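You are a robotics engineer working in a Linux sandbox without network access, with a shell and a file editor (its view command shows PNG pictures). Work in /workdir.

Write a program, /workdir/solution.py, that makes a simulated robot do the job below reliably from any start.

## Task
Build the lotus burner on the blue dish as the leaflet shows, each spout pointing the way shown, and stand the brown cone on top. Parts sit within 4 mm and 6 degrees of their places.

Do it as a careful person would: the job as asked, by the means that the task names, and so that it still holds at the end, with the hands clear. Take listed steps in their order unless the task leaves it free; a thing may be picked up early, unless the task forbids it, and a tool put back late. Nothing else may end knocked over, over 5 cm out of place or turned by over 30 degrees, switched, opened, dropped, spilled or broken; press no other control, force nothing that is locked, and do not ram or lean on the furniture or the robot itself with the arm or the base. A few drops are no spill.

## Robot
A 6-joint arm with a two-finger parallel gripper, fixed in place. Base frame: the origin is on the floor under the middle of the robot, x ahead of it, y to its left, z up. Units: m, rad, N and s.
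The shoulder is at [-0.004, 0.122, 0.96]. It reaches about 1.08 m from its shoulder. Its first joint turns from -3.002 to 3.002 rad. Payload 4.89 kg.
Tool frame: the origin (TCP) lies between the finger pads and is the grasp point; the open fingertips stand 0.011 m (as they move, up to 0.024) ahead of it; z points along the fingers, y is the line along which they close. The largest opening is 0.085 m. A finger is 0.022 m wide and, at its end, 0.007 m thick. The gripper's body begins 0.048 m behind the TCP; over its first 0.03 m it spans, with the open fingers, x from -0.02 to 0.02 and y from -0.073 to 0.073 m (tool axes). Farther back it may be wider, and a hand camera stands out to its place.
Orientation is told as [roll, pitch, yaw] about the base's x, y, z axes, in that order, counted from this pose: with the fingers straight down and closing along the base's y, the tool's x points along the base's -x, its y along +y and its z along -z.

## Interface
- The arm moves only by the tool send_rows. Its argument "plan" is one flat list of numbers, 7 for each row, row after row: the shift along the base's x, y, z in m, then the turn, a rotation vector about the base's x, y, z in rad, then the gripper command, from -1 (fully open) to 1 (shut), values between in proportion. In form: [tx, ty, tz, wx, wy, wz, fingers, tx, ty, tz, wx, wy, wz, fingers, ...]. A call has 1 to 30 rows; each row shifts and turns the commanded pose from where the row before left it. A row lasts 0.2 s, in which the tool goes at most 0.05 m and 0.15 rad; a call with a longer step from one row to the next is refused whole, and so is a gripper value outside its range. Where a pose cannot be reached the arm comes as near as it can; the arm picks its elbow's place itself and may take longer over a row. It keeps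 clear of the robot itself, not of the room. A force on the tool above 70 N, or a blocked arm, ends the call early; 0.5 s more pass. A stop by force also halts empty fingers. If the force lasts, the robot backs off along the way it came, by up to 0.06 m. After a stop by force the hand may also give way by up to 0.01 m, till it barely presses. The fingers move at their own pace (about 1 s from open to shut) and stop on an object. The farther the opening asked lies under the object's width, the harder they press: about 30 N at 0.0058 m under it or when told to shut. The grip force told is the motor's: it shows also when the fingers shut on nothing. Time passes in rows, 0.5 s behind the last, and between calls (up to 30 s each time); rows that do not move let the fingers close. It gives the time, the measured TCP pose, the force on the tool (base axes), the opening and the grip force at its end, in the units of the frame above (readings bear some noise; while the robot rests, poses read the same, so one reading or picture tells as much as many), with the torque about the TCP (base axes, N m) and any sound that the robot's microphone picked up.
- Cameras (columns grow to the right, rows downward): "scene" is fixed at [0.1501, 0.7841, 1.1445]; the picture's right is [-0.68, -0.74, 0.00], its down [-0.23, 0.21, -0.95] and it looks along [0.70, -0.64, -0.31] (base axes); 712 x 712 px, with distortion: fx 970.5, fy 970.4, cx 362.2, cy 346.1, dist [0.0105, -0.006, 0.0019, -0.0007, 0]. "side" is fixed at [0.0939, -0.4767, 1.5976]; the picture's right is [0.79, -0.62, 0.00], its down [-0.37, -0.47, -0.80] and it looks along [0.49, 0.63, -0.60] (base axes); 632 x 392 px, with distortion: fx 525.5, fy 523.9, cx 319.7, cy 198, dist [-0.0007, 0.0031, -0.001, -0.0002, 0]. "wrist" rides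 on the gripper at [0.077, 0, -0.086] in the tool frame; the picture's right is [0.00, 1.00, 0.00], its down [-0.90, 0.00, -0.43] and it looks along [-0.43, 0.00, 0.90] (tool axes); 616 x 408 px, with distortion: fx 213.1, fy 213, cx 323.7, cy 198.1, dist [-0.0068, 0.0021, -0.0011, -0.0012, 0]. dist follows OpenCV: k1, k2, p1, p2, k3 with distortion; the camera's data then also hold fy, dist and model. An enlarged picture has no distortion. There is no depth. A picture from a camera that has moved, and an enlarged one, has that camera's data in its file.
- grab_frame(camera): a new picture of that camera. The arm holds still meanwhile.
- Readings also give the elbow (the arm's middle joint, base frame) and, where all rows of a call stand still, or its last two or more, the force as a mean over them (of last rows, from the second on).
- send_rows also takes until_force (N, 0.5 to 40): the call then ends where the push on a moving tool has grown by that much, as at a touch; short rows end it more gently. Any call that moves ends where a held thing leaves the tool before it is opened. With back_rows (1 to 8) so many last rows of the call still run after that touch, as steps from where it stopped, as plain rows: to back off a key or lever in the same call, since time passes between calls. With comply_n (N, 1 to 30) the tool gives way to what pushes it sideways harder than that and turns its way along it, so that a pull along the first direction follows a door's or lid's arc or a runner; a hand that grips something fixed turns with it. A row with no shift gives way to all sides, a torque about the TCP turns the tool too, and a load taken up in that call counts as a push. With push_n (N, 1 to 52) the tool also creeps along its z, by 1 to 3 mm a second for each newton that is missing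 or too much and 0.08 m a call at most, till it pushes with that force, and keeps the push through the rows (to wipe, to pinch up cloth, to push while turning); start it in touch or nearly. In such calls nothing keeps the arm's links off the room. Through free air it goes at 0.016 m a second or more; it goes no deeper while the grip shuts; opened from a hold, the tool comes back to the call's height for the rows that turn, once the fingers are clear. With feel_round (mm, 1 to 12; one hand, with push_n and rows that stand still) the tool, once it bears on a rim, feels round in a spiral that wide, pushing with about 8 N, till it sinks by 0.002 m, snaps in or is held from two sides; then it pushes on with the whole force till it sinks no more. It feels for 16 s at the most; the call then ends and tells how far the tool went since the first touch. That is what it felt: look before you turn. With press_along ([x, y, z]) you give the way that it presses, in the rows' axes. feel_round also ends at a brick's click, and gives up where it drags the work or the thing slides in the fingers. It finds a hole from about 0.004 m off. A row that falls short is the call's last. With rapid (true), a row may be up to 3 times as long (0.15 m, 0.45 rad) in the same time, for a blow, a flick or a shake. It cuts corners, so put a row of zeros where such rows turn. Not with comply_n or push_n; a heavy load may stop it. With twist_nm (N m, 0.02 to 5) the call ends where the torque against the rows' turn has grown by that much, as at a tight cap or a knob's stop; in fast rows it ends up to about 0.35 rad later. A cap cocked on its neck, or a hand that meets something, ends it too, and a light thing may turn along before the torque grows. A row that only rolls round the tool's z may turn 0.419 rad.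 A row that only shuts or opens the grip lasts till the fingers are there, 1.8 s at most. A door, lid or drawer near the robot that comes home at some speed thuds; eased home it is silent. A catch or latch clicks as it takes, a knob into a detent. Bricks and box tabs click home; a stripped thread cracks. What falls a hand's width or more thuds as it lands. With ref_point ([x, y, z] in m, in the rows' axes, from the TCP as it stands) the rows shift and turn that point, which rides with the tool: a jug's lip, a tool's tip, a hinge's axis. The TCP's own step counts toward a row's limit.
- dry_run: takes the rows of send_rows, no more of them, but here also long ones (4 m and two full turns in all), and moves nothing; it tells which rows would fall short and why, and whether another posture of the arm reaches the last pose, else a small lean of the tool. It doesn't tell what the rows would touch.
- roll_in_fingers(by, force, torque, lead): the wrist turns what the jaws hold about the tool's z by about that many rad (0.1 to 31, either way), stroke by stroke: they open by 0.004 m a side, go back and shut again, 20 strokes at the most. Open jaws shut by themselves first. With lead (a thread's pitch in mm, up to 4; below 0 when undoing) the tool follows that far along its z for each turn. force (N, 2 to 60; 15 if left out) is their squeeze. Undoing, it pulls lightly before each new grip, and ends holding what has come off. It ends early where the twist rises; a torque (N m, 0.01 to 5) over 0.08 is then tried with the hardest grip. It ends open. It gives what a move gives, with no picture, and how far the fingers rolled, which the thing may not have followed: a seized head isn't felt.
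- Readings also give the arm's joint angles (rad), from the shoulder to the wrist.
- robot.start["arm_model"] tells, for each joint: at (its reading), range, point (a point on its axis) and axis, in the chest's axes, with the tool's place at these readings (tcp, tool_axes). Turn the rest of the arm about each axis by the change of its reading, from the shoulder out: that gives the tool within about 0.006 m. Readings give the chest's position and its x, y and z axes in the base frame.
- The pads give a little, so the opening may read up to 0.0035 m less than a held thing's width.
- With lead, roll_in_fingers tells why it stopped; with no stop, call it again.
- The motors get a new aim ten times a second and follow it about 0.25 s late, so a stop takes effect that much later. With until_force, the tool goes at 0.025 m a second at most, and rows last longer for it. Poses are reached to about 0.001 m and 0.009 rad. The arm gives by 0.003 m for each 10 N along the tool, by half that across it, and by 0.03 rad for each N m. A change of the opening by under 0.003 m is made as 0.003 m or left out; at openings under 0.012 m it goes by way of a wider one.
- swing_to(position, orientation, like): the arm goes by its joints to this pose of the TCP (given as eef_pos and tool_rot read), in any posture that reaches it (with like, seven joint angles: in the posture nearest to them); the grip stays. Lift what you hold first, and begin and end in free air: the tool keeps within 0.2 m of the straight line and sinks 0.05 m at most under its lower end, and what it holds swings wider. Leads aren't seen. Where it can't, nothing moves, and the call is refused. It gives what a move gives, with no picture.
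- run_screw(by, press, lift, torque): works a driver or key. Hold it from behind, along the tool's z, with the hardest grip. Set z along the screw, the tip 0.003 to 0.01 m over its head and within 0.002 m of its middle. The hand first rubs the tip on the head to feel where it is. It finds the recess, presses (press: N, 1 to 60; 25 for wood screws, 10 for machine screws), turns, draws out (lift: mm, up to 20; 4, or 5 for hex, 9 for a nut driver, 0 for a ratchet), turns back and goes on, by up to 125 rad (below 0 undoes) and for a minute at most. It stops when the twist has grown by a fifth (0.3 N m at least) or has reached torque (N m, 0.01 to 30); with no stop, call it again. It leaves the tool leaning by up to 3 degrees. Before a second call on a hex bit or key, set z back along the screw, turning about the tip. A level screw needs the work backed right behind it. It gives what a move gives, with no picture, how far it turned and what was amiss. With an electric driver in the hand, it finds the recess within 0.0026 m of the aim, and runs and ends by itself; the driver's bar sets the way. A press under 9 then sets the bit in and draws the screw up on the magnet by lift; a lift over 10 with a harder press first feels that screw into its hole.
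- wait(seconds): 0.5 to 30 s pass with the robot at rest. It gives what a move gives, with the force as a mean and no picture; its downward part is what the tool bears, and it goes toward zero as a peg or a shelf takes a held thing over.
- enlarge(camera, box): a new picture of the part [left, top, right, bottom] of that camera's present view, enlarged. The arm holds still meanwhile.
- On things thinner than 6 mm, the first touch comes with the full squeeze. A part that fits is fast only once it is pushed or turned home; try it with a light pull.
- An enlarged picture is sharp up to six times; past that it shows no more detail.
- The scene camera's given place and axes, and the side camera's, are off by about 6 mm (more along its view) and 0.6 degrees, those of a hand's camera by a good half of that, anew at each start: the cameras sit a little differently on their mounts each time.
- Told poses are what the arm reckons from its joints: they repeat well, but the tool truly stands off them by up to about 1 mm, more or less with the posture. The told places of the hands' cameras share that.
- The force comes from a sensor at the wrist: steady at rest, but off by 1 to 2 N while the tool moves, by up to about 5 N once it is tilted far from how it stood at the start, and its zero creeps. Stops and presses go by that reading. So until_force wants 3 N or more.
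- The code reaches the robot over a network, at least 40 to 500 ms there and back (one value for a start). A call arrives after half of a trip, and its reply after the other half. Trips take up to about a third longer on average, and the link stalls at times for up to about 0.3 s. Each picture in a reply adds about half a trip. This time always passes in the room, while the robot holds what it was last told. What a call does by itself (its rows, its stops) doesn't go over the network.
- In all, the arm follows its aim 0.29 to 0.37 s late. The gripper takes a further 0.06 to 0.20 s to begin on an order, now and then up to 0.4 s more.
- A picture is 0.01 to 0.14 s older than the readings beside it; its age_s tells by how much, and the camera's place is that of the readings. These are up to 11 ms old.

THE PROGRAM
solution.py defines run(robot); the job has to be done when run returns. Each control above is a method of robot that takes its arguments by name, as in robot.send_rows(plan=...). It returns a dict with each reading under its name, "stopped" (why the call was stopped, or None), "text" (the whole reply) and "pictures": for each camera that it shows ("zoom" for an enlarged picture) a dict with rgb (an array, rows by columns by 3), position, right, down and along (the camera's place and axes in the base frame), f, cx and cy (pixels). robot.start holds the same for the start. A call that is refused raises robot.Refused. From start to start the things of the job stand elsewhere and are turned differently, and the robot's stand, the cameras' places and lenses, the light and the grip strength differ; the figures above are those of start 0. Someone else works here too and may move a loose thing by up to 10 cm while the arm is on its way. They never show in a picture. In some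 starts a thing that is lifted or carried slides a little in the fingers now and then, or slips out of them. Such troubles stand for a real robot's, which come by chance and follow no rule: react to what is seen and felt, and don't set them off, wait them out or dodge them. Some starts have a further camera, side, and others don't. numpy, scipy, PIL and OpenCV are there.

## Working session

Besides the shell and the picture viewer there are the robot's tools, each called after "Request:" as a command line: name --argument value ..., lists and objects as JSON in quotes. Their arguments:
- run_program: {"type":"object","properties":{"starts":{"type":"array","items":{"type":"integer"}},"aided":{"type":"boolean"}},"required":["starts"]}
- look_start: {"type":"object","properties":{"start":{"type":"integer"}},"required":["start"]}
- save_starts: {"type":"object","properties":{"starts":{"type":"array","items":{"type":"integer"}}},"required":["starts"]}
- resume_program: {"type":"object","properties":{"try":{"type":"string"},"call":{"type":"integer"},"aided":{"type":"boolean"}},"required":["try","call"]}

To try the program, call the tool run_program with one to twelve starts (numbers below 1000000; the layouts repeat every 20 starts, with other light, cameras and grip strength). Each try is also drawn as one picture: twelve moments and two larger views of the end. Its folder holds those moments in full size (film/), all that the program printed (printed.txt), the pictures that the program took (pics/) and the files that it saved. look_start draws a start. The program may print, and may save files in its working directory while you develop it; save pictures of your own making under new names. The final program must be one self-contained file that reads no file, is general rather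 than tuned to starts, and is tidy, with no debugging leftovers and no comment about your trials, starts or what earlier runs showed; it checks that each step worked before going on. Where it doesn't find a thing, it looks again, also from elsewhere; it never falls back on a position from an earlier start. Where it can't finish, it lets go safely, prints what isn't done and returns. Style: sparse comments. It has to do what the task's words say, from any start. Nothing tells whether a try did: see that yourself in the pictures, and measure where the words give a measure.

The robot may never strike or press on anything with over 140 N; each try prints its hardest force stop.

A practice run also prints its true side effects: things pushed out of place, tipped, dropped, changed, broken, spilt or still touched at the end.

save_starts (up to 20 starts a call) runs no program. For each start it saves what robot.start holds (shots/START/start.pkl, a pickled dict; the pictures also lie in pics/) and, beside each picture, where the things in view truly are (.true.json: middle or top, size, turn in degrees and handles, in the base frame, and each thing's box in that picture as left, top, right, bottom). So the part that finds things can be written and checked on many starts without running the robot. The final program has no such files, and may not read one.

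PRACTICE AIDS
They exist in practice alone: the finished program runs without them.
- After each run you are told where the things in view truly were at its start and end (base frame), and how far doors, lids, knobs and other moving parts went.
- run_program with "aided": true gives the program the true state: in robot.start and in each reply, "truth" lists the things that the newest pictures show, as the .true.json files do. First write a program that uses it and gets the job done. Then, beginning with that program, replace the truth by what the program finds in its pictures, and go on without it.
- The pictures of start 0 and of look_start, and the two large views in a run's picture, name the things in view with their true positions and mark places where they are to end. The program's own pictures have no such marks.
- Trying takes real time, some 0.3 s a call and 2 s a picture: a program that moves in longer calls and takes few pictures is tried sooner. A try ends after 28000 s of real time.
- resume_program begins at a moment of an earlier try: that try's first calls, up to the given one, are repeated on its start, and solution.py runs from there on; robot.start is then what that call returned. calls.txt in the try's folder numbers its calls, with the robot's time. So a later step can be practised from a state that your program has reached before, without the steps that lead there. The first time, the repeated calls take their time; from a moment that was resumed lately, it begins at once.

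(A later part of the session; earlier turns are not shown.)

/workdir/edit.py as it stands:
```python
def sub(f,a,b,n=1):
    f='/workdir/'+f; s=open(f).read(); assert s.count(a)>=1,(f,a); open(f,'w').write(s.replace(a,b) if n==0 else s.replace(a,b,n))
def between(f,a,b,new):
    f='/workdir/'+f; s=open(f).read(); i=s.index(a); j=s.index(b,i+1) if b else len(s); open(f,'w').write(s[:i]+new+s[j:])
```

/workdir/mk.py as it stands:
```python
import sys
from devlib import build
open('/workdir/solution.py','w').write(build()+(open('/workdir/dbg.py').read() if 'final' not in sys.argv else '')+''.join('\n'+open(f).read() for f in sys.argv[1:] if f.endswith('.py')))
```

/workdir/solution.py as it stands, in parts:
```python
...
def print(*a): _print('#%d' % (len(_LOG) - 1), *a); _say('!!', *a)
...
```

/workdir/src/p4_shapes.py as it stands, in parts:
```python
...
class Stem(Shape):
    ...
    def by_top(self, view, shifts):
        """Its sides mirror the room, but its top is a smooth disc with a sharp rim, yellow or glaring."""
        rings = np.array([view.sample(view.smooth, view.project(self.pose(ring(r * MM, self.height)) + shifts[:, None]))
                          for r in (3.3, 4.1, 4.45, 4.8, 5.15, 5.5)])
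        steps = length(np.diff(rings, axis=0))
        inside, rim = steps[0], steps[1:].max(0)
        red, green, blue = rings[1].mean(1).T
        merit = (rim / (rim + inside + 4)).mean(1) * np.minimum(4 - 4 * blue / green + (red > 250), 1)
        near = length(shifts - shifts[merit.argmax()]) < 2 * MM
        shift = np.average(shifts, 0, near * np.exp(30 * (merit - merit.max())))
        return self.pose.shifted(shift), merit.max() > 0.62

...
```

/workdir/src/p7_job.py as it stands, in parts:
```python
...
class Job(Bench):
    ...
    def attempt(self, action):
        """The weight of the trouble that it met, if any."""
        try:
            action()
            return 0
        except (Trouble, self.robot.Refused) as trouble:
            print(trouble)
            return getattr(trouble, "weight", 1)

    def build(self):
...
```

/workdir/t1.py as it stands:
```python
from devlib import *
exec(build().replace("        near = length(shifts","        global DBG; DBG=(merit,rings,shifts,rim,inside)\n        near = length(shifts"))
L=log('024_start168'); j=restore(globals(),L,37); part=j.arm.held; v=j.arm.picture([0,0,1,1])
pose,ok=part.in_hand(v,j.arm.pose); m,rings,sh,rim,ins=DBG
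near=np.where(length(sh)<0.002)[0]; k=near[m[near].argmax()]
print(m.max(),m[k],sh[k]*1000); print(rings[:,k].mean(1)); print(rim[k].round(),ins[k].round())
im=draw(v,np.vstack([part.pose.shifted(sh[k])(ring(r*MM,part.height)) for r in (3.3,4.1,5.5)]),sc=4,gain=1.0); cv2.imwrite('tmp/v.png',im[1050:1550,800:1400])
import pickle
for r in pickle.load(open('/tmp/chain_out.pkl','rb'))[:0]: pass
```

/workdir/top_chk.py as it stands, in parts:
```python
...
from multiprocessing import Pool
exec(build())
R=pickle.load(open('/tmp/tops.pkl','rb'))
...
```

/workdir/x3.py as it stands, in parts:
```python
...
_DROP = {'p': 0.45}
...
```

View /workdir/tmp/v.png

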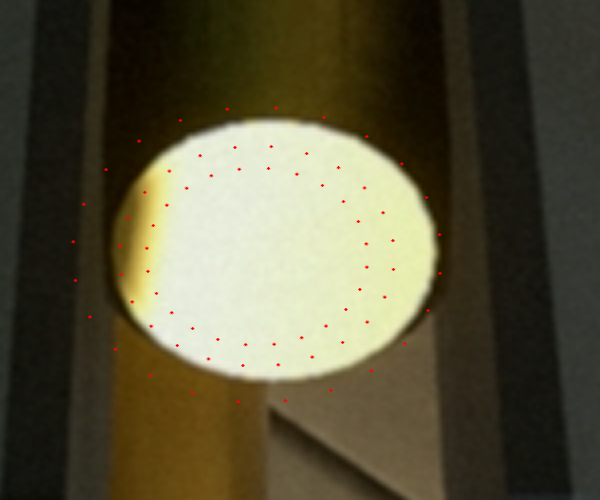

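```bash
cd /workdir && python3 - <<'E'
from edit import *
sub('src/p4_shapes.py','(red > 250)','(red > 235)')
E
python3 chain.py stem; ls /tmp/tops.pkl && python3 top_chk.py; python3 reg.py 024 020 sight | cut -c1-170
```

```text
514 unseen []
open loop xy [0.59 1.04 1.69 2.55] z [ 0.43  1.38 16.31 25.26] yaw [0. 0. 0. 0.]
measured xy [0.56 1.03 1.67 2.43] z [0.44 1.19 2.1  2.56] yaw [0. 0. 0. 0.]
still: pitch change [0. 0. 0. 0.] foot x [0. 0. 0. 0.]
/tmp/tops.pkl
hold not seen []
hold off []
old step sd [0.  0.5 0.5] y mean/sd -0.08 0.54 err mean [ 0.1  -0.13 -0.23] sd [0.57 0.6  0.72]
new step sd [0.   0.29 0.4 ] y mean/sd -0.02 0.33 err mean [ 0.11 -0.07 -0.12] sd [0.58 0.49 0.64]
refined step sd [0.   0.29 0.4 ] y mean/sd -0.01 0.33 err mean [ 0.11 -0.07 -0.1 ] sd [0.58 0.49 0.63]
missed []
false [('010_start129', 87, [-18.6, 13.8, -0.1])]
[0.59 1.29]
[0.57 1.34]
024_start157 234 sight brown cone False before [-28.4   7.8   0.2] 0 after [-28.4   7.8   0.2] 0.0 dtilt 0.0
024_start157 248 sight brown cone False before [-26.8 -95.2 131.2] 0 after [-26.8 -95.2 131.2] 0.0 dtilt 0.0
024_start157 250 sight brown cone False before [-26.8 -95.2 131.2] 0 after [-26.8 -95.2 131.2] 0.0 dtilt 0.0
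024_start157 252 sight brown cone False before [-26.8 -95.2 131.2] 0 after [-26.8 -95.2 131.2] 0.0 dtilt 0.0
024_start158 218 sight pink bowl True before [ 0.  -1.3 -0.5] -2 after [ 0.3 -1.3 -0.5] 3.5 dtilt 0.0
024_start159 262 sight pink bowl True before [ 0.  -0.1  1.2] 0 after [-0.7  0.   1.2] -5.1 dtilt 0.0
024_start164 130 sight green bowl False before [-4.1 56.2  1.3] -3 after [-4.1 56.2  1.3] -3.4 dtilt 0.0
024_start164 144 sight green bowl False before [  5.3 278.6  42.3] -105 after [  5.3 278.6  42.3] -105.5 dtilt 0.0
024_start164 146 sight green bowl False before [  5.3 278.6  42.3] -105 after [  5.3 278.6  42.3] -105.5 dtilt 0.0
024_start164 148 sight green bowl False before [  5.3 278.6  42.3] -105 after [  5.3 278.6  42.3] -105.5 dtilt 0.0
024_start165 159 sight yellow bowl False before [-50.5  20.   -0.1] -1 after [-50.5  20.   -0.1] -1.0 dtilt 0.0
024_start165 173 sight yellow bowl False before [-21.3 147.   76.9] -136 after [-21.3 147.   76.9] -136.4 dtilt 0.0
024_start165 175 sight yellow bowl False before [-21.3 147.   76.9] -136 after [-21.3 147.   76.9] -136.4 dtilt 0.0
024_start165 177 sight yellow bowl False before [-21.3 147.   76.9] -136 after [-21.3 147.   76.9] -136.4 dtilt 0.0
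024_start169 197 sight pink bowl False before [-14.3  89.8   0.3] -2 after [-14.3  89.8   0.3] -1.6 dtilt 0.0
024_start169 211 sight pink bowl False before [ 43.6 271.3 113.3] 71 after [ 43.6 271.3 113.3] 71.1 dtilt 0.0
024_start169 213 sight pink bowl False before [ 43.6 271.3 113.3] 71 after [ 43.6 271.3 113.3] 71.1 dtilt 0.0
024_start170 277 sight brown cone True before [ 0.3 -0.1  1.4] 0 after [-1.6 -2.8  1.4] 0.0 dtilt 0.0
024_start171 242 sight brown cone False before [ 6.3 82.  -0.1] 0 after [ 6.3 82.  -0.1] 0.0 dtilt -2.0
024_start171 256 sight brown cone False before [207.9 114.2 130.9] 0 after [207.9 114.2 130.9] 0.0 dtilt 0.0
024_start171 258 sight brown cone False before [207.9 114.2 130.9] 0 after [207.9 114.2 130.9] 0.0 dtilt 0.0
024_start171 260 sight brown cone False before [207.9 114.2 130.9] 0 after [207.9 114.2 130.9] 0.0 dtilt 0.0
020_start150 192 sight pink bowl False before [18.9 50.9 -0.6] 3 after [18.9 50.9 -0.6] 2.7 dtilt 0.0
020_start150 206 sight pink bowl False before [-13.2 232.7 112.4] 28 after [-13.2 232.7 112.4] 28.4 dtilt 0.0
020_start150 208 sight pink bowl False before [-13.2 232.7 112.4] 28 after [-13.2 232.7 112.4] 28.4 dtilt 0.0
020_start150 210 sight pink bowl False before [-13.2 232.7 112.4] 28 after [-13.2 232.7 112.4] 28.4 dtilt 0.0
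020_start151 255 sight pink bowl True before [-0.3 -0.7  0.4] 1 after [-0.8 -0.1  0.4] -4.1 dtilt 0.0
020_start155 197 sight pink bowl False before [ 14.3 -82.1  -0. ] -3 after [ 14.3 -82.1  -0. ] -3.4 dtilt -1.0
020_start155 211 sight pink bowl False before [ 68.3 169.7 113. ] -51 after [ 68.3 169.7 113. ] -50.6 dtilt 0.0
020_start155 213 sight pink bowl False before [ 68.3 169.7 113. ] -51 after [ 68.3 169.7 113. ] -50.6 dtilt 0.0
020_start155 215 sight pink bowl False before [ 68.3 169.7 113. ] -51 after [ 68.3 169.7 113. ] -50.6 dtilt 0.0
020_start160 199 sight pink bowl False before [-10.7  60.7   0.2] 3 after [-10.7  60.7   0.2] 2.8 dtilt 0.0
020_start160 213 sight pink bowl False before [162.5  59.6 113.2] -149 after [162.5  59.6 113.2] -149.1 dtilt 0.0
020_start160 215 sight pink bowl False before [162.5  59.6 113.2] -149 after [162.5  59.6 113.2] -149.1 dtilt 0.0
020_start160 217 sight pink bowl False before [162.5  59.6 113.2] -149 after [162.5  59.6 113.2] -149.1 dtilt 0.0
020_start161 155 sight yellow bowl False before [ 4.9 77.3 -0.6] 1 after [ 4.9 77.3 -0.6] 0.9 dtilt 0.0
020_start161 169 sight yellow bowl False before [150.4 304.3  76.4] -178 after [150.4 304.3  76.4] -178.0 dtilt 0.0
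020_start161 171 sight yellow bowl False before [150.4 304.3  76.4] -178 after [150.4 304.3  76.4] -178.0 dtilt 0.0
020_start161 173 sight yellow bowl False before [150.4 304.3  76.4] -178 after [150.4 304.3  76.4] -178.0 dtilt 0.0
020_start163 222 sight pink bowl False before [38.4 39.5  0.7] -2 after [38.4 39.5  0.7] -1.6 dtilt 0.0
020_start163 236 sight pink bowl False before [ 33.7 330.5 113.7] 84 after [ 33.7 330.5 113.7] 83.6 dtilt 0.0
020_start163 238 sight pink bowl False before [ 33.7 330.5 113.7] 84 after [ 33.7 330.5 113.7] 83.6 dtilt 0.0
020_start163 240 sight pink bowl False before [ 33.7 330.5 113.7] 84 after [ 33.7 330.5 113.7] 83.6 dtilt 0.0
020_start163 328 sight brown cone False before [218.3 -43.5 143.7] 0 after [218.3 -43.5 143.7] 0.0 dtilt -100.0
020_start163 330 sight brown cone False before [218.3 -43.5 143.7] 0 after [218.3 -43.5 143.7] 0.0 dtilt -100.0
020_start163 332 sight brown cone False before [218.3 -43.5 143.7] 0 after [218.3 -43.5 143.7] 0.0 dtilt -100.0
020_start163 383 sight brown cone False before [ 84.2 -69.2 143.7] 0 after [ 84.2 -69.2 143.7] 0.0 dtilt -100.0
020_start163 385 sight brown cone False before [ 84.2 -69.2 143.7] 0 after [ 84.2 -69.2 143.7] 0.0 dtilt -100.0
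020_start163 387 sight brown cone False before [ 84.2 -69.2 143.7] 0 after [ 84.2 -69.2 143.7] 0.0 dtilt -100.0
020_start163 421 sight brown cone False before [ 89.2 -71.5 144.7] 0 after [ 89.2 -71.5 144.7] 0.0 dtilt -99.0
020_start163 423 sight brown cone False before [ 89.2 -71.5 144.7] 0 after [ 89.2 -71.5 144.7] 0.0 dtilt -99.0
020_start163 425 sight brown cone False before [ 89.2 -71.5 144.7] 0 after [ 89.2 -71.5 144.7] 0.0 dtilt -99.0
020_start163 456 sight brown cone False before [ 89.3 -71.5 144.7] 0 after [ 89.3 -71.5 144.7] 0.0 dtilt -99.0
020_start163 458 sight brown cone False before [ 89.3 -71.5 144.7] 0 after [ 89.3 -71.5 144.7] 0.0 dtilt -99.0
020_start163 460 sight brown cone False before [ 89.3 -71.5 144.7] 0 after [ 89.3 -71.5 144.7] 0.0 dtilt -99.0
020_start163 492 sight brown cone False before [ 89.1 -71.4 144.7] 0 after [ 89.1 -71.4 144.7] 0.0 dtilt -99.0
020_start163 494 sight brown cone False before [ 89.1 -71.4 144.7] 0 after [ 89.1 -71.4 144.7] 0.0 dtilt -99.0
020_start163 496 sight brown cone False before [ 89.1 -71.4 144.7] 0 after [ 89.1 -71.4 144.7] 0.0 dtilt -99.0
020_start163 528 sight brown cone False before [ 89.7 -71.8 144.7] 0 after [ 89.7 -71.8 144.7] 0.0 dtilt -99.0
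020_start163 530 sight brown cone False before [ 89.7 -71.8 144.7] 0 after [ 89.7 -71.8 144.7] 0.0 dtilt -99.0
020_start163 532 sight brown cone False before [ 89.7 -71.8 144.7] 0 after [ 89.7 -71.8 144.7] 0.0 dtilt -99.0
020_start163 563 sight brown cone False before [ 89.3 -71.5 144.7] 0 after [ 89.3 -71.5 144.7] 0.0 dtilt -99.0
020_start163 565 sight brown cone False before [ 89.3 -71.5 144.7] 0 after [ 89.3 -71.5 144.7] 0.0 dtilt -99.0
020_start163 567 sight brown cone False before [ 89.3 -71.5 144.7] 0 after [ 89.3 -71.5 144.7] 0.0 dtilt -99.0
020_start163 598 sight brown cone False before [ 89.4 -71.5 144.7] 0 after [ 89.4 -71.5 144.7] 0.0 dtilt -99.0
020_start163 600 sight brown cone False before [ 89.4 -71.5 144.7] 0 after [ 89.4 -71.5 144.7] 0.0 dtilt -99.0
020_start163 602 sight brown cone False before [ 89.4 -71.5 144.7] 0 after [ 89.4 -71.5 144.7] 0.0 dtilt -99.0
020_start163 636 sight brown cone False before [ 89.2 -71.4 144.7] 0 after [ 89.2 -71.4 144.7] 0.0 dtilt -99.0
020_start163 638 sight brown cone False before [ 89.2 -71.4 144.7] 0 after [ 89.2 -71.4 144.7] 0.0 dtilt -99.0
020_start163 640 sight brown cone False before [ 89.2 -71.4 144.7] 0 after [ 89.2 -71.4 144.7] 0.0 dtilt -99.0
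020_start163 673 sight brown cone False before [ 89.5 -71.2 144.7] 0 after [ 89.5 -71.2 144.7] 0.0 dtilt -99.0
020_start163 675 sight brown cone False before [ 89.5 -71.2 144.7] 0 after [ 89.5 -71.2 144.7] 0.0 dtilt -99.0
020_start163 677 sight brown cone False before [ 89.5 -71.2 144.7] 0 after [ 89.5 -71.2 144.7] 0.0 dtilt -99.0
020_start163 708 sight brown cone False before [ 89.5 -71.7 144.7] 0 after [ 89.5 -71.7 144.7] 0.0 dtilt -99.0
020_start163 710 sight brown cone False before [ 89.5 -71.7 144.7] 0 after [ 89.5 -71.7 144.7] 0.0 dtilt -99.0
020_start163 712 sight brown cone False before [ 89.5 -71.7 144.7] 0 after [ 89.5 -71.7 144.7] 0.0 dtilt -99.0
020_start163 743 sight brown cone False before [ 89.2 -71.5 144.7] 0 after [ 89.2 -71.5 144.7] 0.0 dtilt -99.0
020_start163 745 sight brown cone False before [ 89.2 -71.5 144.7] 0 after [ 89.2 -71.5 144.7] 0.0 dtilt -99.0
020_start163 747 sight brown cone False before [ 89.2 -71.5 144.7] 0 after [ 89.2 -71.5 144.7] 0.0 dtilt -99.0
020_start163 778 sight brown cone False before [ 89.2 -71.5 144.7] 0 after [ 89.2 -71.5 144.7] 0.0 dtilt -99.0
020_start163 780 sight brown cone False before [ 89.2 -71.5 144.7] 0 after [ 89.2 -71.5 144.7] 0.0 dtilt -99.0
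020_start163 782 sight brown cone False before [ 89.2 -71.5 144.7] 0 after [ 89.2 -71.5 144.7] 0.0 dtilt -99.0
020_start163 815 sight brown cone False before [ 89.2 -71.4 144.7] 0 after [ 89.2 -71.4 144.7] 0.0 dtilt -99.0
020_start163 817 sight brown cone False before [ 89.2 -71.4 144.7] 0 after [ 89.2 -71.4 144.7] 0.0 dtilt -99.0
020_start163 819 sight brown cone False before [ 89.2 -71.4 144.7] 0 after [ 89.2 -71.4 144.7] 0.0 dtilt -99.0
020_start163 868 sight brown cone False before [ 92.3 -73.3 144.7] 0 after [ 92.3 -73.3 144.7] 0.0 dtilt -99.0
020_start163 870 sight brown cone False before [ 92.3 -73.3 144.7] 0 after [ 92.3 -73.3 144.7] 0.0 dtilt -99.0
020_start163 872 sight brown cone False before [ 92.3 -73.3 144.7] 0 after [ 92.3 -73.3 144.7] 0.0 dtilt -99.0
sight stem 291 pos med/95 [0.75 1.52] yaw [0. 0.] tilt [0. 0.] t 0.06
sight bowl 322 pos med/95 [0.96 1.85] yaw [0.3  0.83] tilt [0. 0.] t 0.26
sight cone 94 pos med/95 [1.07 2.08] yaw [0. 0.] tilt [0. 0.] t 0.1
```

```bash
cd /workdir; cat x3.py; sed 's/exec(build())/exec(build().replace("red > 235","red > 250"))/' top_chk.py > t1.py && python3 t1.py | grep false
```

```text
# fault injector: lets chosen parts fall once
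_DROP = {'p': 0.45}
_getattr = _Rec.__getattr__
def _ga(s, n):
    f = _getattr(s, n)
    if n != 'send_rows': return f
    def g(**k):
        if 'rng' not in _DROP:
            rng = _DROP['rng'] = np.random.default_rng(int(abs(sum(s.start['pictures']['scene']['position'])) * 1e6))
            _DROP['plan'] = {q.name: [rng.choice([0, 1, 1, 1, 1, 2]), rng.uniform(0.1, 0.9)] for q in _J[0].parts if rng.random() < _DROP['p']}
        arm = _J[0].arm; rows = np.reshape(k['plan'], (-1, 7))
        if arm.held and arm.held.name in _DROP['plan'] and len(rows) > 2 and 'until_force' not in k:
            d = _DROP['plan'][arm.held.name]; d[0] -= 1
            if d[0] < 0:
                del _DROP['plan'][arm.held.name]
                m = max(int((d[1] if len(rows) > 7 else 0.9) * min(len(rows), 27)), 1); rows = rows[:m + 1].copy()
                rows[-1, 6] = 1 - 2 * (arm.width + 0.005) / WIDEST
                f(plan=rows.ravel().tolist()); s.wait(seconds=0.5)
                o = dict(f(plan=[0, 0, 0, 0, 0, 0, 1])); o['stopped'] = 'the held thing left the tool'
                _say('DROPPED', arm.held.name)
                return o
        return f(**k)
    return g
_Rec.__getattr__ = _ga
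false [('010_start129', 87, [-18.6, 13.8, -0.1])]
```

```bash
cd /workdir && python3 - <<'E'
from edit import *
sub('x3.py',"{q.name: [rng.choice([0, 1, 1, 1, 1, 2]), rng.uniform(0.1, 0.9)] for q in _J[0].parts if rng.random() < _DROP['p']}","{_J[0].parts[rng.choice([0, 1, 2, 3, 4, 5, 3, 4, 5])].name: [rng.choice([0, 0, 1, 1]), rng.uniform(0.1, 0.9)]}")
E
python3 mk.py x3.py && python3 -c "import solution"
```

```text
(no output)
```

Request:
run_program --starts '[137,139,140,141,142,143,144,146]' --aided true

```text
start 137: the program ran to its end; ended at 617 s after 377 calls; force stops 0; side effects: none; picture: runs/025_start137/film.png
truly, at the start (base frame, m): short brass stem middle [0.567, 0.167, 0.763], turned 171.0 degrees; green leaf bowl middle [0.637, 0.048, 0.755], turned 5.0 degrees; medium brass stem middle [0.691, 0.356, 0.781], turned 88.0 degrees; yellow leaf bowl middle [0.611, -0.053, 0.755], turned 23.0 degrees; long brass stem middle [0.736, 0.355, 0.799], turned 88.0 degrees; pink leaf bowl middle [0.737, -0.03, 0.755], turned -12.0 degrees; brown smoke-fall cone middle [0.752, 0.308, 0.761], turned -28.0 degrees; blue pond dish middle [0.72, 0.19, 0.754], turned -92.0 degrees; sampler box lid flap middle [0.68, -0.181, 0.741], turned to 0.0 degrees (shut 90.0, open 0.0); sampler box left lid wing middle [0.575, -0.276, 0.741], turned to 0.0 degrees (shut 90.0, open 0.0); burner leaflet middle [0.922, 0.116, 0.873], turned -93.0 degrees; sampler box lid middle [0.676, -0.283, 0.741], turned to 0.0 degrees (shut 90.0, open 0.0)
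truly, at the end (base frame, m): short brass stem middle [0.71, 0.186, 0.772], turned 168.0 degrees; green leaf bowl middle [0.704, 0.188, 0.796], turned 160.0 degrees; medium brass stem middle [0.748, 0.159, 0.79], turned 86.0 degrees; yellow leaf bowl middle [0.743, 0.163, 0.832], turned 144.0 degrees; long brass stem middle [0.755, 0.206, 0.808], turned 65.0 degrees; pink leaf bowl middle [0.754, 0.2, 0.868], turned -98.0 degrees; brown smoke-fall cone middle [0.754, 0.206, 0.892], turned -30.0 degrees; blue pond dish middle [0.72, 0.19, 0.754], turned -92.0 degrees; burner leaflet middle [0.922, 0.116, 0.873], turned -93.0 degrees
truly, parts that move: sampler box lid flap turns from 90 (shut) to 0 (open) degrees: 0 at the start, 0 to 0 on the way, 0 at the end; sampler box left lid wing turns from 90 (shut) to 0 (open) degrees: 0 at the start, 0 to 0 on the way, 0 at the end; sampler box lid turns from 90 (shut) to 0 (open) degrees: 0 at the start, 0 to 0 on the way, 0 at the end; sampler box right lid wing turns from 90 (shut) to 0 (open) degrees: 0 at the start, 0 to 0 on the way, 0 at the end; sampler box back wall turns from 90 (shut) to 0 (open) degrees: -0 at the start, -0 to -0 on the way, -0 at the end; sampler box left back ear turns from 90 (shut) to 0 (open) degrees: 0 at the start, 0 to 0 on the way, 0 at the end; sampler box right back ear turns from 90 (shut) to 0 (open) degrees: 0 at the start, 0 to 0 on the way, 0 at the end; sampler box left side turns from 90 (shut) to 0 (open) degrees: 0 at the start, 0 to 0 on the way, 0 at the end
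#108 the long stem slipped out of the fingers
#148 found long stem 89 true 90 q 0.62 [ 0.3 -0.3  1.1
#160 lifted long stem tilt 89 true 90 vs truth [ 0.1 -0.1  1.4]  waist 86
#168 before letting go long stem tilt 0 true 1 vs truth [0.6 0.1 0.1] 
#173 parked long stem 0 true 0
#211 the green bowl is not where it was
#237 found green bowl 0 true 0 q 0.93 [0.5 0.7 0.1
#377 The burner is built.
#377 TRUE sho 0.4, med 0.1, lon 0.5, gre 0.5/-0, yel 0.5/-0, pin 0.3/0, bro 0.6
#377 cpu 86 calls 378

start 139: the program ran to its end; ended at 561 s after 305 calls; force stops 0; side effects: none; picture: runs/025_start139/film.png
truly, at the start (base frame, m): short brass stem middle [0.659, 0.378, 0.763], turned 115.0 degrees; green leaf bowl middle [0.897, -0.028, 0.755], turned -105.0 degrees; medium brass stem middle [0.762, 0.437, 0.781], turned 89.0 degrees; yellow leaf bowl middle [0.615, 0.317, 0.755], turned -105.0 degrees; long brass stem middle [0.807, 0.437, 0.799], turned 89.0 degrees; pink leaf bowl middle [0.702, 0.082, 0.755], turned 45.0 degrees; brown smoke-fall cone middle [0.789, 0.393, 0.761], turned 56.0 degrees; sampler box left lid wing middle [0.664, -0.198, 0.741], turned to 0.0 degrees (shut 90.0, open 0.0); sampler box lid flap middle [0.766, -0.101, 0.741], turned to 0.0 degrees (shut 90.0, open 0.0); sampler box lid middle [0.765, -0.202, 0.741], turned to 0.0 degrees (shut 90.0, open 0.0); sampler box left back ear middle [0.653, -0.308, 0.741], turned to 0.0 degrees (shut 90.0, open 0.0); sampler box back wall middle [0.764, -0.308, 0.741], turned to -0.0 degrees (shut 90.0, open 0.0); sampler box right lid wing middle [0.866, -0.2, 0.741], turned to 0.0 degrees (shut 90.0, open 0.0); sampler box left side middle [0.652, -0.419, 0.741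], turned to 0.0 degrees (shut 90.0, open 0.0)
truly, at the end (base frame, m): short brass stem middle [0.785, 0.268, 0.772], turned 114.0 degrees; green leaf bowl middle [0.78, 0.269, 0.796], turned 162.0 degrees; medium brass stem middle [0.824, 0.241, 0.79], turned 103.0 degrees; yellow leaf bowl middle [0.819, 0.245, 0.832], turned 146.0 degrees; long brass stem middle [0.829, 0.288, 0.808], turned 89.0 degrees; pink leaf bowl middle [0.829, 0.282, 0.868], turned -97.0 degrees; brown smoke-fall cone middle [0.83, 0.288, 0.892], turned 56.0 degrees; blue pond dish middle [0.795, 0.272, 0.754], turned -91.0 degrees; burner leaflet middle [1.008, 0.263, 0.873], turned -90.0 degrees
truly, parts that move: sampler box left lid wing turns from 90 (shut) to 0 (open) degrees: 0 at the start, 0 to 0 on the way, 0 at the end; sampler box lid flap turns from 90 (shut) to 0 (open) degrees: 0 at the start, 0 to 0 on the way, 0 at the end; sampler box lid turns from 90 (shut) to 0 (open) degrees: 0 at the start, 0 to 0 on the way, 0 at the end; sampler box left back ear turns from 90 (shut) to 0 (open) degrees: 0 at the start, 0 to 0 on the way, 0 at the end; sampler box back wall turns from 90 (shut) to 0 (open) degrees: -0 at the start, -0 to -0 on the way, -0 at the end; sampler box right lid wing turns from 90 (shut) to 0 (open) degrees: 0 at the start, 0 to 0 on the way, 0 at the end; sampler box left side turns from 90 (shut) to 0 (open) degrees: 0 at the start, 0 to 0 on the way, 0 at the end; sampler box right back ear turns from 90 (shut) to 0 (open) degrees: 0 at the start, 0 to 0 on the way, 0 at the end
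#69 the medium stem slipped out of the fingers
#93 found medium stem 0 true 0 q 0.35 [-0.4 -0.3 -0.7
#305 The burner is built.
#305 TRUE sho 0.2, med 0.7, lon 0.5, gre 1.4/1, yel 0.5/1, pin 0.6/0, bro 0.8
#305 cpu 62 calls 306

start 140: the program ran to its end; ended at 532 s after 354 calls; force stops 0; side effects: none; picture: runs/025_start140/film.png
truly, at the start (base frame, m): short brass stem middle [0.741, 0.377, 0.763], turned -13.0 degrees; green leaf bowl middle [0.603, 0.093, 0.755], turned 48.0 degrees; medium brass stem middle [0.688, 0.421, 0.781], turned 91.0 degrees; yellow leaf bowl middle [0.776, 0.047, 0.755], turned 23.0 degrees; long brass stem middle [0.733, 0.422, 0.799], turned 91.0 degrees; pink leaf bowl middle [0.581, 0.299, 0.755], turned 59.0 degrees; brown smoke-fall cone middle [0.808, 0.447, 0.761], turned 93.0 degrees; sampler box left lid wing middle [0.608, -0.217, 0.741], turned to 0.0 degrees (shut 90.0, open 0.0); sampler box lid flap middle [0.708, -0.117, 0.741], turned to 0.0 degrees (shut 90.0, open 0.0); sampler box left back ear middle [0.601, -0.327, 0.741], turned to 0.0 degrees (shut 90.0, open 0.0); sampler box lid middle [0.709, -0.218, 0.741], turned to 0.0 degrees (shut 90.0, open 0.0)
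truly, at the end (base frame, m): short brass stem middle [0.716, 0.252, 0.772], turned -12.0 degrees; green leaf bowl middle [0.711, 0.254, 0.796], turned 163.0 degrees; medium brass stem middle [0.755, 0.227, 0.79], turned 151.0 degrees; yellow leaf bowl middle [0.751, 0.23, 0.832], turned 148.0 degrees; long brass stem middle [0.759, 0.274, 0.808], turned 92.0 degrees; pink leaf bowl middle [0.759, 0.268, 0.868], turned -94.0 degrees; brown smoke-fall cone middle [0.76, 0.274, 0.892], turned 93.0 degrees; blue pond dish middle [0.726, 0.257, 0.754], turned -89.0 degrees; burner leaflet middle [0.936, 0.261, 0.873], turned -89.0 degrees
truly, parts that move: sampler box left lid wing turns from 90 (shut) to 0 (open) degrees: 0 at the start, 0 to 0 on the way, 0 at the end; sampler box lid flap turns from 90 (shut) to 0 (open) degrees: 0 at the start, 0 to 0 on the way, 0 at the end; sampler box left back ear turns from 90 (shut) to 0 (open) degrees: 0 at the start, 0 to 0 on the way, 0 at the end; sampler box lid turns from 90 (shut) to 0 (open) degrees: 0 at the start, 0 to 0 on the way, 0 at the end; sampler box right lid wing turns from 90 (shut) to 0 (open) degrees: 0 at the start, 0 to 0 on the way, 0 at the end; sampler box back wall turns from 90 (shut) to 0 (open) degrees: -0 at the start, -0 to -0 on the way, -0 at the end; sampler box right back ear turns from 90 (shut) to 0 (open) degrees: 0 at the start, 0 to 0 on the way, 0 at the end; sampler box left side turns from 90 (shut) to 0 (open) degrees: 0 at the start, 0 to 0 on the way, 0 at the end
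#80 the medium stem slipped out of the fingers
#118 found medium stem 90 true 90 q 0.83 [ 0.4  0.5 -1. 
#130 lifted medium stem tilt 90 true 90 vs truth [ 0.3  1.2 -0.6]  waist 79
#138 before letting go medium stem tilt 0 true 1 vs truth [-1.3  0.7 -0. ] 
#143 parked medium stem 0 true 0
#266 hold yellow bowl True [-2.79 -0.41  1.76] [ 0.34 -2.34 -0.1 ]
#270 hold yellow bowl True [ 2.7   0.16 -1.74] [-0.22  2.45  0.04]
#354 The burner is built.
#354 TRUE sho 0.8, med 0.7, lon 0.9, gre 0.9/0, yel 0.9/1, pin 0.6/1, bro 0.7
#354 cpu 67 calls 355

start 141: the program ran to its end; ended at 567 s after 357 calls; force stops 0; side effects: none; picture: runs/025_start141/film.png
truly, at the start (base frame, m): short brass stem middle [0.556, 0.368, 0.763], turned -69.0 degrees; green leaf bowl middle [0.551, 0.267, 0.755], turned 62.0 degrees; medium brass stem middle [0.644, 0.463, 0.781], turned 95.0 degrees; yellow leaf bowl middle [0.572, 0.05, 0.755], turned -30.0 degrees; long brass stem middle [0.688, 0.466, 0.799], turned 95.0 degrees; pink leaf bowl middle [0.735, 0.13, 0.755], turned 89.0 degrees; brown smoke-fall cone middle [0.629, 0.42, 0.761], turned -28.0 degrees; blue pond dish middle [0.692, 0.301, 0.754], turned -85.0 degrees
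truly, at the end (base frame, m): short brass stem middle [0.682, 0.296, 0.772], turned -70.0 degrees; green leaf bowl middle [0.676, 0.297, 0.796], turned 167.0 degrees; medium brass stem middle [0.723, 0.273, 0.79], turned 94.0 degrees; yellow leaf bowl middle [0.718, 0.276, 0.832], turned 151.0 degrees; long brass stem middle [0.724, 0.321, 0.808], turned 103.0 degrees; pink leaf bowl middle [0.724, 0.315, 0.868], turned -92.0 degrees; brown smoke-fall cone middle [0.725, 0.32, 0.892], turned -28.0 degrees; blue pond dish middle [0.691, 0.301, 0.754], turned -85.0 degrees; burner leaflet middle [0.906, 0.28, 0.873], turned -84.0 degrees
truly, parts that move: sampler box lid flap turns from 90 (shut) to 0 (open) degrees: 0 at the start, 0 to 0 on the way, 0 at the end; sampler box left lid wing turns from 90 (shut) to 0 (open) degrees: 0 at the start, 0 to 0 on the way, 0 at the end; sampler box lid turns from 90 (shut) to 0 (open) degrees: 0 at the start, 0 to 0 on the way, 0 at the end; sampler box right lid wing turns from 90 (shut) to 0 (open) degrees: 0 at the start, 0 to 0 on the way, 0 at the end; sampler box back wall turns from 90 (shut) to 0 (open) degrees: -0 at the start, -0 to -0 on the way, -0 at the end; sampler box left back ear turns from 90 (shut) to 0 (open) degrees: 0 at the start, 0 to 0 on the way, 0 at the end; sampler box right back ear turns from 90 (shut) to 0 (open) degrees: 0 at the start, 0 to 0 on the way, 0 at the end
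#99 STOP stopped in row 7: the held thing left the tool; the commanded pose is now the measured one
#101 the long stem slipped out of the fingers
#125 found long stem 0 true 0 q 0.52 [-0.5  0.7  1.3
#216 the yellow bowl slipped out of the fingers
#244 found yellow bowl 0 true 0 q 0.94 [ 0.  -0.1  1.3
#270 hold yellow bowl True [ 2.13 -0.49  3.43] [0.07 3.83 0.11]
#357 The burner is built.
#357 TRUE sho 0.6, med 0.8, lon 0.6, gre 0.7/0, yel 0.9/-0, pin 0.7/-1, bro 1.8
#357 cpu 75 calls 358

start 142: the program ran to its end; ended at 694 s after 385 calls; force stops 0; side effects: none; picture: runs/025_start142/film.png
truly, at the start (base frame, m): short brass stem middle [0.785, 0.338, 0.763], turned -92.0 degrees; green leaf bowl middle [0.655, 0.176, 0.755], turned -115.0 degrees; medium brass stem middle [0.759, 0.394, 0.781], turned 90.0 degrees; yellow leaf bowl middle [0.73, 0.07, 0.755], turned 70.0 degrees; long brass stem middle [0.804, 0.394, 0.799], turned 90.0 degrees; pink leaf bowl middle [0.655, 0.301, 0.755], turned -142.0 degrees; brown smoke-fall cone middle [0.747, 0.346, 0.761], turned 32.0 degrees
truly, at the end (base frame, m): short brass stem middle [0.785, 0.225, 0.772], turned -105.0 degrees; green leaf bowl middle [0.78, 0.227, 0.796], turned 163.0 degrees; medium brass stem middle [0.824, 0.2, 0.79], turned 91.0 degrees; yellow leaf bowl middle [0.819, 0.203, 0.832], turned 147.0 degrees; long brass stem middle [0.829, 0.247, 0.808], turned 103.0 degrees; pink leaf bowl middle [0.828, 0.241, 0.868], turned -96.0 degrees; brown smoke-fall cone middle [0.829, 0.248, 0.892], turned 39.0 degrees; blue pond dish middle [0.795, 0.229, 0.754], turned -90.0 degrees; burner leaflet middle [1.006, 0.231, 0.873], turned -90.0 degrees
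truly, parts that move: sampler box lid flap turns from 90 (shut) to 0 (open) degrees: 0 at the start, 0 to 0 on the way, 0 at the end; sampler box lid turns from 90 (shut) to 0 (open) degrees: 0 at the start, 0 to 0 on the way, 0 at the end; sampler box left lid wing turns from 90 (shut) to 0 (open) degrees: 0 at the start, 0 to 0 on the way, 0 at the end; sampler box right lid wing turns from 90 (shut) to 0 (open) degrees: 0 at the start, 0 to 0 on the way, 0 at the end; sampler box back wall turns from 90 (shut) to 0 (open) degrees: -0 at the start, -0 to -0 on the way, -0 at the end; sampler box left back ear turns from 90 (shut) to 0 (open) degrees: 0 at the start, 0 to 0 on the way, 0 at the end; sampler box right back ear turns from 90 (shut) to 0 (open) degrees: 0 at the start, 0 to 0 on the way, 0 at the end; sampler box left side turns from 90 (shut) to 0 (open) degrees: 0 at the start, 0 to 0 on the way, 0 at the end
#170 the yellow bowl slipped out of the fingers
#208 found yellow bowl 53 true 53 q 0.93 [0.4 0.6 0.8
#220 lifted yellow bowl tilt 53 true 53 vs truth [0.1 0.2 0.8] -1.0 waist 17
#226 before letting go yellow bowl tilt 0 true 0 vs truth [0.2 0.1 0.4] -1.2
#231 parked yellow bowl 0 true 0
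#236 the yellow bowl is not where it was
#262 found yellow bowl 0 true 0 q 0.91 [ 0.  -0.1  0. 
#385 The burner is built.
#385 TRUE sho 0.0, med 1.0, lon 1.0, gre 0.7/1, yel 0.7/1, pin 1.0/0, bro 2.0
#385 cpu 73 calls 386

start 143: the program ran to its end; ended at 633 s after 366 calls; force stops 0; side effects: none; picture: runs/025_start143/film.png
truly, at the start (base frame, m): short brass stem middle [0.711, 0.283, 0.763], turned 96.0 degrees; green leaf bowl middle [0.569, 0.011, 0.755], turned -38.0 degrees; medium brass stem middle [0.658, 0.336, 0.781], turned 93.0 degrees; yellow leaf bowl middle [0.653, -0.077, 0.755], turned -175.0 degrees; long brass stem middle [0.703, 0.338, 0.799], turned 93.0 degrees; pink leaf bowl middle [0.758, -0.087, 0.755], turned 180.0 degrees; brown smoke-fall cone middle [0.555, 0.242, 0.761], turned 61.0 degrees
truly, at the end (base frame, m): short brass stem middle [0.691, 0.168, 0.772], turned 94.0 degrees; green leaf bowl middle [0.686, 0.17, 0.796], turned 165.0 degrees; medium brass stem middle [0.732, 0.144, 0.79], turned 89.0 degrees; yellow leaf bowl middle [0.727, 0.147, 0.832], turned 149.0 degrees; long brass stem middle [0.734, 0.191, 0.808], turned 91.0 degrees; pink leaf bowl middle [0.734, 0.186, 0.868], turned -93.0 degrees; brown smoke-fall cone middle [0.735, 0.191, 0.892], turned 57.0 degrees; blue pond dish middle [0.701, 0.173, 0.754], turned -87.0 degrees; burner leaflet middle [0.902, 0.188, 0.873], turned -88.0 degrees
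truly, parts that move: sampler box lid flap turns from 90 (shut) to 0 (open) degrees: 0 at the start, 0 to 0 on the way, 0 at the end; sampler box left lid wing turns from 90 (shut) to 0 (open) degrees: 0 at the start, 0 to 0 on the way, 0 at the end; sampler box lid turns from 90 (shut) to 0 (open) degrees: 0 at the start, 0 to 0 on the way, 0 at the end; sampler box right lid wing turns from 90 (shut) to 0 (open) degrees: 0 at the start, 0 to 0 on the way, 0 at the end; sampler box back wall turns from 90 (shut) to 0 (open) degrees: -0 at the start, -0 to -0 on the way, -0 at the end; sampler box left back ear turns from 90 (shut) to 0 (open) degrees: 0 at the start, 0 to 0 on the way, 0 at the end; sampler box right back ear turns from 90 (shut) to 0 (open) degrees: 0 at the start, 0 to 0 on the way, 0 at the end
#151 the green bowl slipped out of the fingers
#179 found green bowl 0 true 13 q 0.91 [ 0.  -3.  -1.1
#198 hold green bowl True [-3.73  0.35 -2.17] [ -0.84 -14.63   0.35]
#202 hold green bowl True [ 0.73  0.19 -0.24] [-0.88  2.73  0.07]
#202 the green bowl needs another grip
#215 parked green bowl 0 true 0
#308 hold pink bowl True [ 3.84  0.44 -3.1 ] [ 0.13  3.23 -1.91]
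#313 hold pink bowl True [-3.5  -0.49  3.41] [-0.11 -3.2   2.11]
#366 The burner is built.
#366 TRUE sho 0.5, med 0.7, lon 0.8, gre 0.6/-0, yel 0.9/-0, pin 0.4/0, bro 1.2
#366 cpu 77 calls 367

start 144: the program ran to its end; ended at 477 s after 327 calls; force stops 0; side effects: none; picture: runs/025_start144/film.png
truly, at the start (base frame, m): short brass stem middle [0.481, 0.236, 0.763], turned -135.0 degrees; green leaf bowl middle [0.632, 0.039, 0.755], turned -89.0 degrees; medium brass stem middle [0.617, 0.392, 0.781], turned 92.0 degrees; yellow leaf bowl middle [0.767, -0.051, 0.755], turned -119.0 degrees; long brass stem middle [0.662, 0.394, 0.799], turned 92.0 degrees; pink leaf bowl middle [0.546, 0.076, 0.755], turned 62.0 degrees; brown smoke-fall cone middle [0.622, 0.427, 0.761], turned 25.0 degrees; sampler box lid flap middle [0.651, -0.145, 0.741], turned to 0.0 degrees (shut 90.0, open 0.0); sampler box lid middle [0.655, -0.246, 0.741], turned to 0.0 degrees (shut 90.0, open 0.0); sampler box left lid wing middle [0.554, -0.247, 0.741], turned to 0.0 degrees (shut 90.0, open 0.0); sampler box right lid wing middle [0.756, -0.239, 0.741], turned to 0.0 degrees (shut 90.0, open 0.0); blue pond dish middle [0.659, 0.229, 0.754], turned -88.0 degrees; burner leaflet middle [0.87, 0.238, 0.873], turned -88.0 degrees
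truly, at the end (base frame, m): short brass stem middle [0.65, 0.224, 0.772], turned -137.0 degrees; green leaf bowl middle [0.644, 0.226, 0.796], turned 164.0 degrees; medium brass stem middle [0.69, 0.2, 0.79], turned 92.0 degrees; yellow leaf bowl middle [0.685, 0.203, 0.832], turned 149.0 degrees; long brass stem middle [0.693, 0.247, 0.808], turned 90.0 degrees; pink leaf bowl middle [0.693, 0.242, 0.868], turned -93.0 degrees; brown smoke-fall cone middle [0.693, 0.247, 0.892], turned 23.0 degrees; blue pond dish middle [0.659, 0.229, 0.754], turned -88.0 degrees; burner leaflet middle [0.87, 0.238, 0.873], turned -88.0 degrees
truly, parts that move: sampler box lid flap turns from 90 (shut) to 0 (open) degrees: 0 at the start, 0 to 0 on the way, 0 at the end; sampler box lid turns from 90 (shut) to 0 (open) degrees: 0 at the start, 0 to 0 on the way, 0 at the end; sampler box left lid wing turns from 90 (shut) to 0 (open) degrees: 0 at the start, 0 to 0 on the way, 0 at the end; sampler box right lid wing turns from 90 (shut) to 0 (open) degrees: 0 at the start, 0 to 0 on the way, 0 at the end; sampler box back wall turns from 90 (shut) to 0 (open) degrees: -0 at the start, -0 to -0 on the way, -0 at the end; sampler box left back ear turns from 90 (shut) to 0 (open) degrees: 0 at the start, 0 to 0 on the way, 0 at the end; sampler box right back ear turns from 90 (shut) to 0 (open) degrees: 0 at the start, 0 to 0 on the way, 0 at the end
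#75 the medium stem slipped out of the fingers
#103 found medium stem 0 true 0 q 0.37 [0.1 0.4 0.6
#117 hold medium stem True [ 0.    0.06 24.72] [0. 0. 0.]
#230 hold yellow bowl True [-2.49 -0.32 -2.37] [ 0.08 -2.61 -0.03]
#267 hold pink bowl True [ 1.68  0.05 -2.67] [ 0.12  3.74 -0.11]
#327 The burner is built.
#327 TRUE sho 1.1, med 1.0, lon 0.6, gre 0.7/0, yel 1.1/1, pin 1.3/1, bro 0.6
#327 cpu 64 calls 328

start 146: the program ran to its end; ended at 670 s after 435 calls; force stops 0; side effects: none; picture: runs/025_start146/film.png
truly, at the start (base frame, m): short brass stem middle [0.88, 0.15, 0.763], turned 64.0 degrees; green leaf bowl middle [0.825, -0.252, 0.755], turned 168.0 degrees; medium brass stem middle [0.766, 0.178, 0.781], turned 84.0 degrees; yellow leaf bowl middle [0.72, -0.15, 0.755], turned 163.0 degrees; long brass stem middle [0.811, 0.174, 0.799], turned 84.0 degrees; pink leaf bowl middle [0.608, -0.173, 0.755], turned 108.0 degrees; brown smoke-fall cone middle [0.788, 0.125, 0.761], turned 92.0 degrees; blue pond dish middle [0.784, 0.011, 0.754], turned -96.0 degrees
truly, at the end (base frame, m): short brass stem middle [0.774, 0.008, 0.772], turned 63.0 degrees; green leaf bowl middle [0.769, 0.01, 0.796], turned 157.0 degrees; medium brass stem middle [0.81, -0.022, 0.79], turned 85.0 degrees; yellow leaf bowl middle [0.806, -0.019, 0.832], turned 141.0 degrees; long brass stem middle [0.82, 0.024, 0.808], turned 84.0 degrees; pink leaf bowl middle [0.818, 0.018, 0.868], turned -102.0 degrees; brown smoke-fall cone middle [0.82, 0.023, 0.892], turned 92.0 degrees; blue pond dish middle [0.784, 0.011, 0.754], turned -96.0 degrees; burner leaflet middle [0.994, -0.01, 0.873], turned -96.0 degrees
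truly, parts that move: sampler box lid flap turns from 90 (shut) to 0 (open) degrees: 0 at the start, 0 to 0 on the way, 0 at the end; sampler box lid turns from 90 (shut) to 0 (open) degrees: 0 at the start, 0 to 0 on the way, 0 at the end; sampler box left lid wing turns from 90 (shut) to 0 (open) degrees: 0 at the start, 0 to 0 on the way, 0 at the end; sampler box right lid wing turns from 90 (shut) to 0 (open) degrees: 0 at the start, 0 to 0 on the way, 0 at the end; sampler box back wall turns from 90 (shut) to 0 (open) degrees: -0 at the start, -0 to -0 on the way, -0 at the end; sampler box left back ear turns from 90 (shut) to 0 (open) degrees: 0 at the start, 0 to 0 on the way, 0 at the end; sampler box right back ear turns from 90 (shut) to 0 (open) degrees: 0 at the start, 0 to 0 on the way, 0 at the end
#123 the green bowl is not where it was
#147 found green bowl 0 true 0 q 0.88 [-1.8  1.1 -0.2
#206 the yellow bowl slipped out of the fingers
#244 found yellow bowl 179 true 0 q 0.87 [130.9  64.8 -55. 
#257 lifted yellow bowl tilt 179 true 180 vs truth [-0.   0.1 -0.4] -1.2 waist 18
#264 before letting go yellow bowl tilt 80 true 81 vs truth [-0.7  0.2 -0.3] 7.6
#267 parked yellow bowl 80 true 53
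#302 found yellow bowl 54 true 53 q 0.95 [-0.4 -0.1  1. 
#315 lifted yellow bowl tilt 54 true 45 vs truth [ 0.2 -0.7  2.9] -5.3 waist 18
#320 before letting go yellow bowl tilt 0 true 9 vs truth [ 3.2 -0.1  1.4] -0.1
#325 parked yellow bowl 0 true 0
#435 The burner is built.
#435 TRUE sho 0.4, med 0.3, lon 0.5, gre 1.0/1, yel 1.3/1, pin 0.6/0, bro 1.4
#435 cpu 88 calls 436
```

```bash
cd /workdir; python3 - <<'E'
from edit import *
sub('src/p7_job.py','''        except (Trouble, self.robot.Refused) as trouble:
            print(trouble)
            return getattr(trouble, "weight", 1)
''','''        except Trouble as trouble:
            print(trouble)
            return trouble.weight
        except Exception as error:
            print(f"a step was refused or failed: {error}")
            return 2
''')
E
python3 mk.py final && python3 -c "import solution" && awk 'length>120' solution.py; wc solution.py; python3 -m pyflakes solution.py 2>&1 | head; grep -n "#" solution.py; grep -n "open(\|print(" solution.py; python3 - <<'E'
import re
s=open('/workdir/solution.py').read()
for n in set(re.findall(r'def (\w+)',s))|set(re.findall(r'^([A-Z_]+) =',s,re.M)):
    if len(re.findall(r'\b'+n+r'\b',s))<2: print('unused',n)
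E
sed -n '/def in_hand(self, view, tool)/,/def sits/p' solution.py | head -24
```

```text
 1561  8923 74430 solution.py
python3.13: No module named pyflakes
28:# ---------------------------------------------------------------- geometry
128:# ---------------------------------------------------------------- pictures
130:# Mean and spread of log(R/G), log(B/G) and log(G), counted from the table's wood.
378:# ---------------------------------------------------------------- the kit
569:# ---------------------------------------------------------------- the arm
772:# ---------------------------------------------------------------- what stands where
848:    # The dish
951:    # The rest of the table
1145:# ---------------------------------------------------------------- the job
1160:    # Planning
1277:    # Handling
1392:    # Fitting a part
1453:    # The whole
1528:            print(trouble)
1531:            print(f"a step was refused or failed: {error}")
1555:        print("Not done: " + ", ".join(undone) if undone else "The burner is built.")
unused run
unused __call__
unused __mul__
    def in_hand(self, view, tool):
        """The same between the fingers, where it may have slid or swung."""
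        pose, spin = self.pose, self.has_spout
        for moves in (lattice(span(3 * MM, 1.5 * MM), [0], np.arange(-6, 24) * MM, pitch=span(24 * DEG, 4 * DEG),
                              yaw=span(12 * DEG * spin, 4 * DEG)),
                      lattice(span(2 * MM, 0.5 * MM), span(0.5 * MM, 0.5 * MM), span(2 * MM, 0.5 * MM),
                              pitch=span(3 * DEG, 1.5 * DEG), yaw=span(4 * DEG * spin, 2 * DEG))):
            frame = Pose(pose(UP * (self.tips + self.height) / 2), tool.R)
            costs = np.minimum(np.abs(moves) @ [10, 0, 10, 0, 0.3, 0], 0.05)
            costs += np.abs(moves[:, 4:]) @ [0.3 * (not spin), 0.6]
            pose = scan([view], self, pose, frame, moves, costs=costs)[0]
        fits = [refine([view], self, pose.varied(frame, swing), frame, [0.002, 0.001, 0.002, 0.01, 0.03, 0.004 * spin])
                for swing in lattice(pitch=span(4 * DEG * spin, 4 * DEG))]
        pose = max(fits, key=lambda t: t[1])[0]
        return pose, match([view], self, pose) > 0.7

    def sits(self, base, seat, depth, spout=0.0):
    def in_hand(self, view, tool):
        shifts = lattice(y=span(1.5 * MM, 0.3 * MM), z=np.arange(-10, 52, 0.5) * MM)[:, :3]
        return self.by_top(view, shifts @ tool.R.T)


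class Bowl(Shape):
    """Twelve-sided, on a collar, with its spout along x."""
```

```bash
cd /workdir && cp solution.py final_v1.py; cat > chk.py <<'E'
"""checks the end truth lines (pasted into a file, or found in the try's folder) against the design"""
import sys,glob,os
for d in sorted(glob.glob(f'runs/{sys.argv[1]}*')): print(d,os.listdir(d))
E
```

```text
(no output)
```

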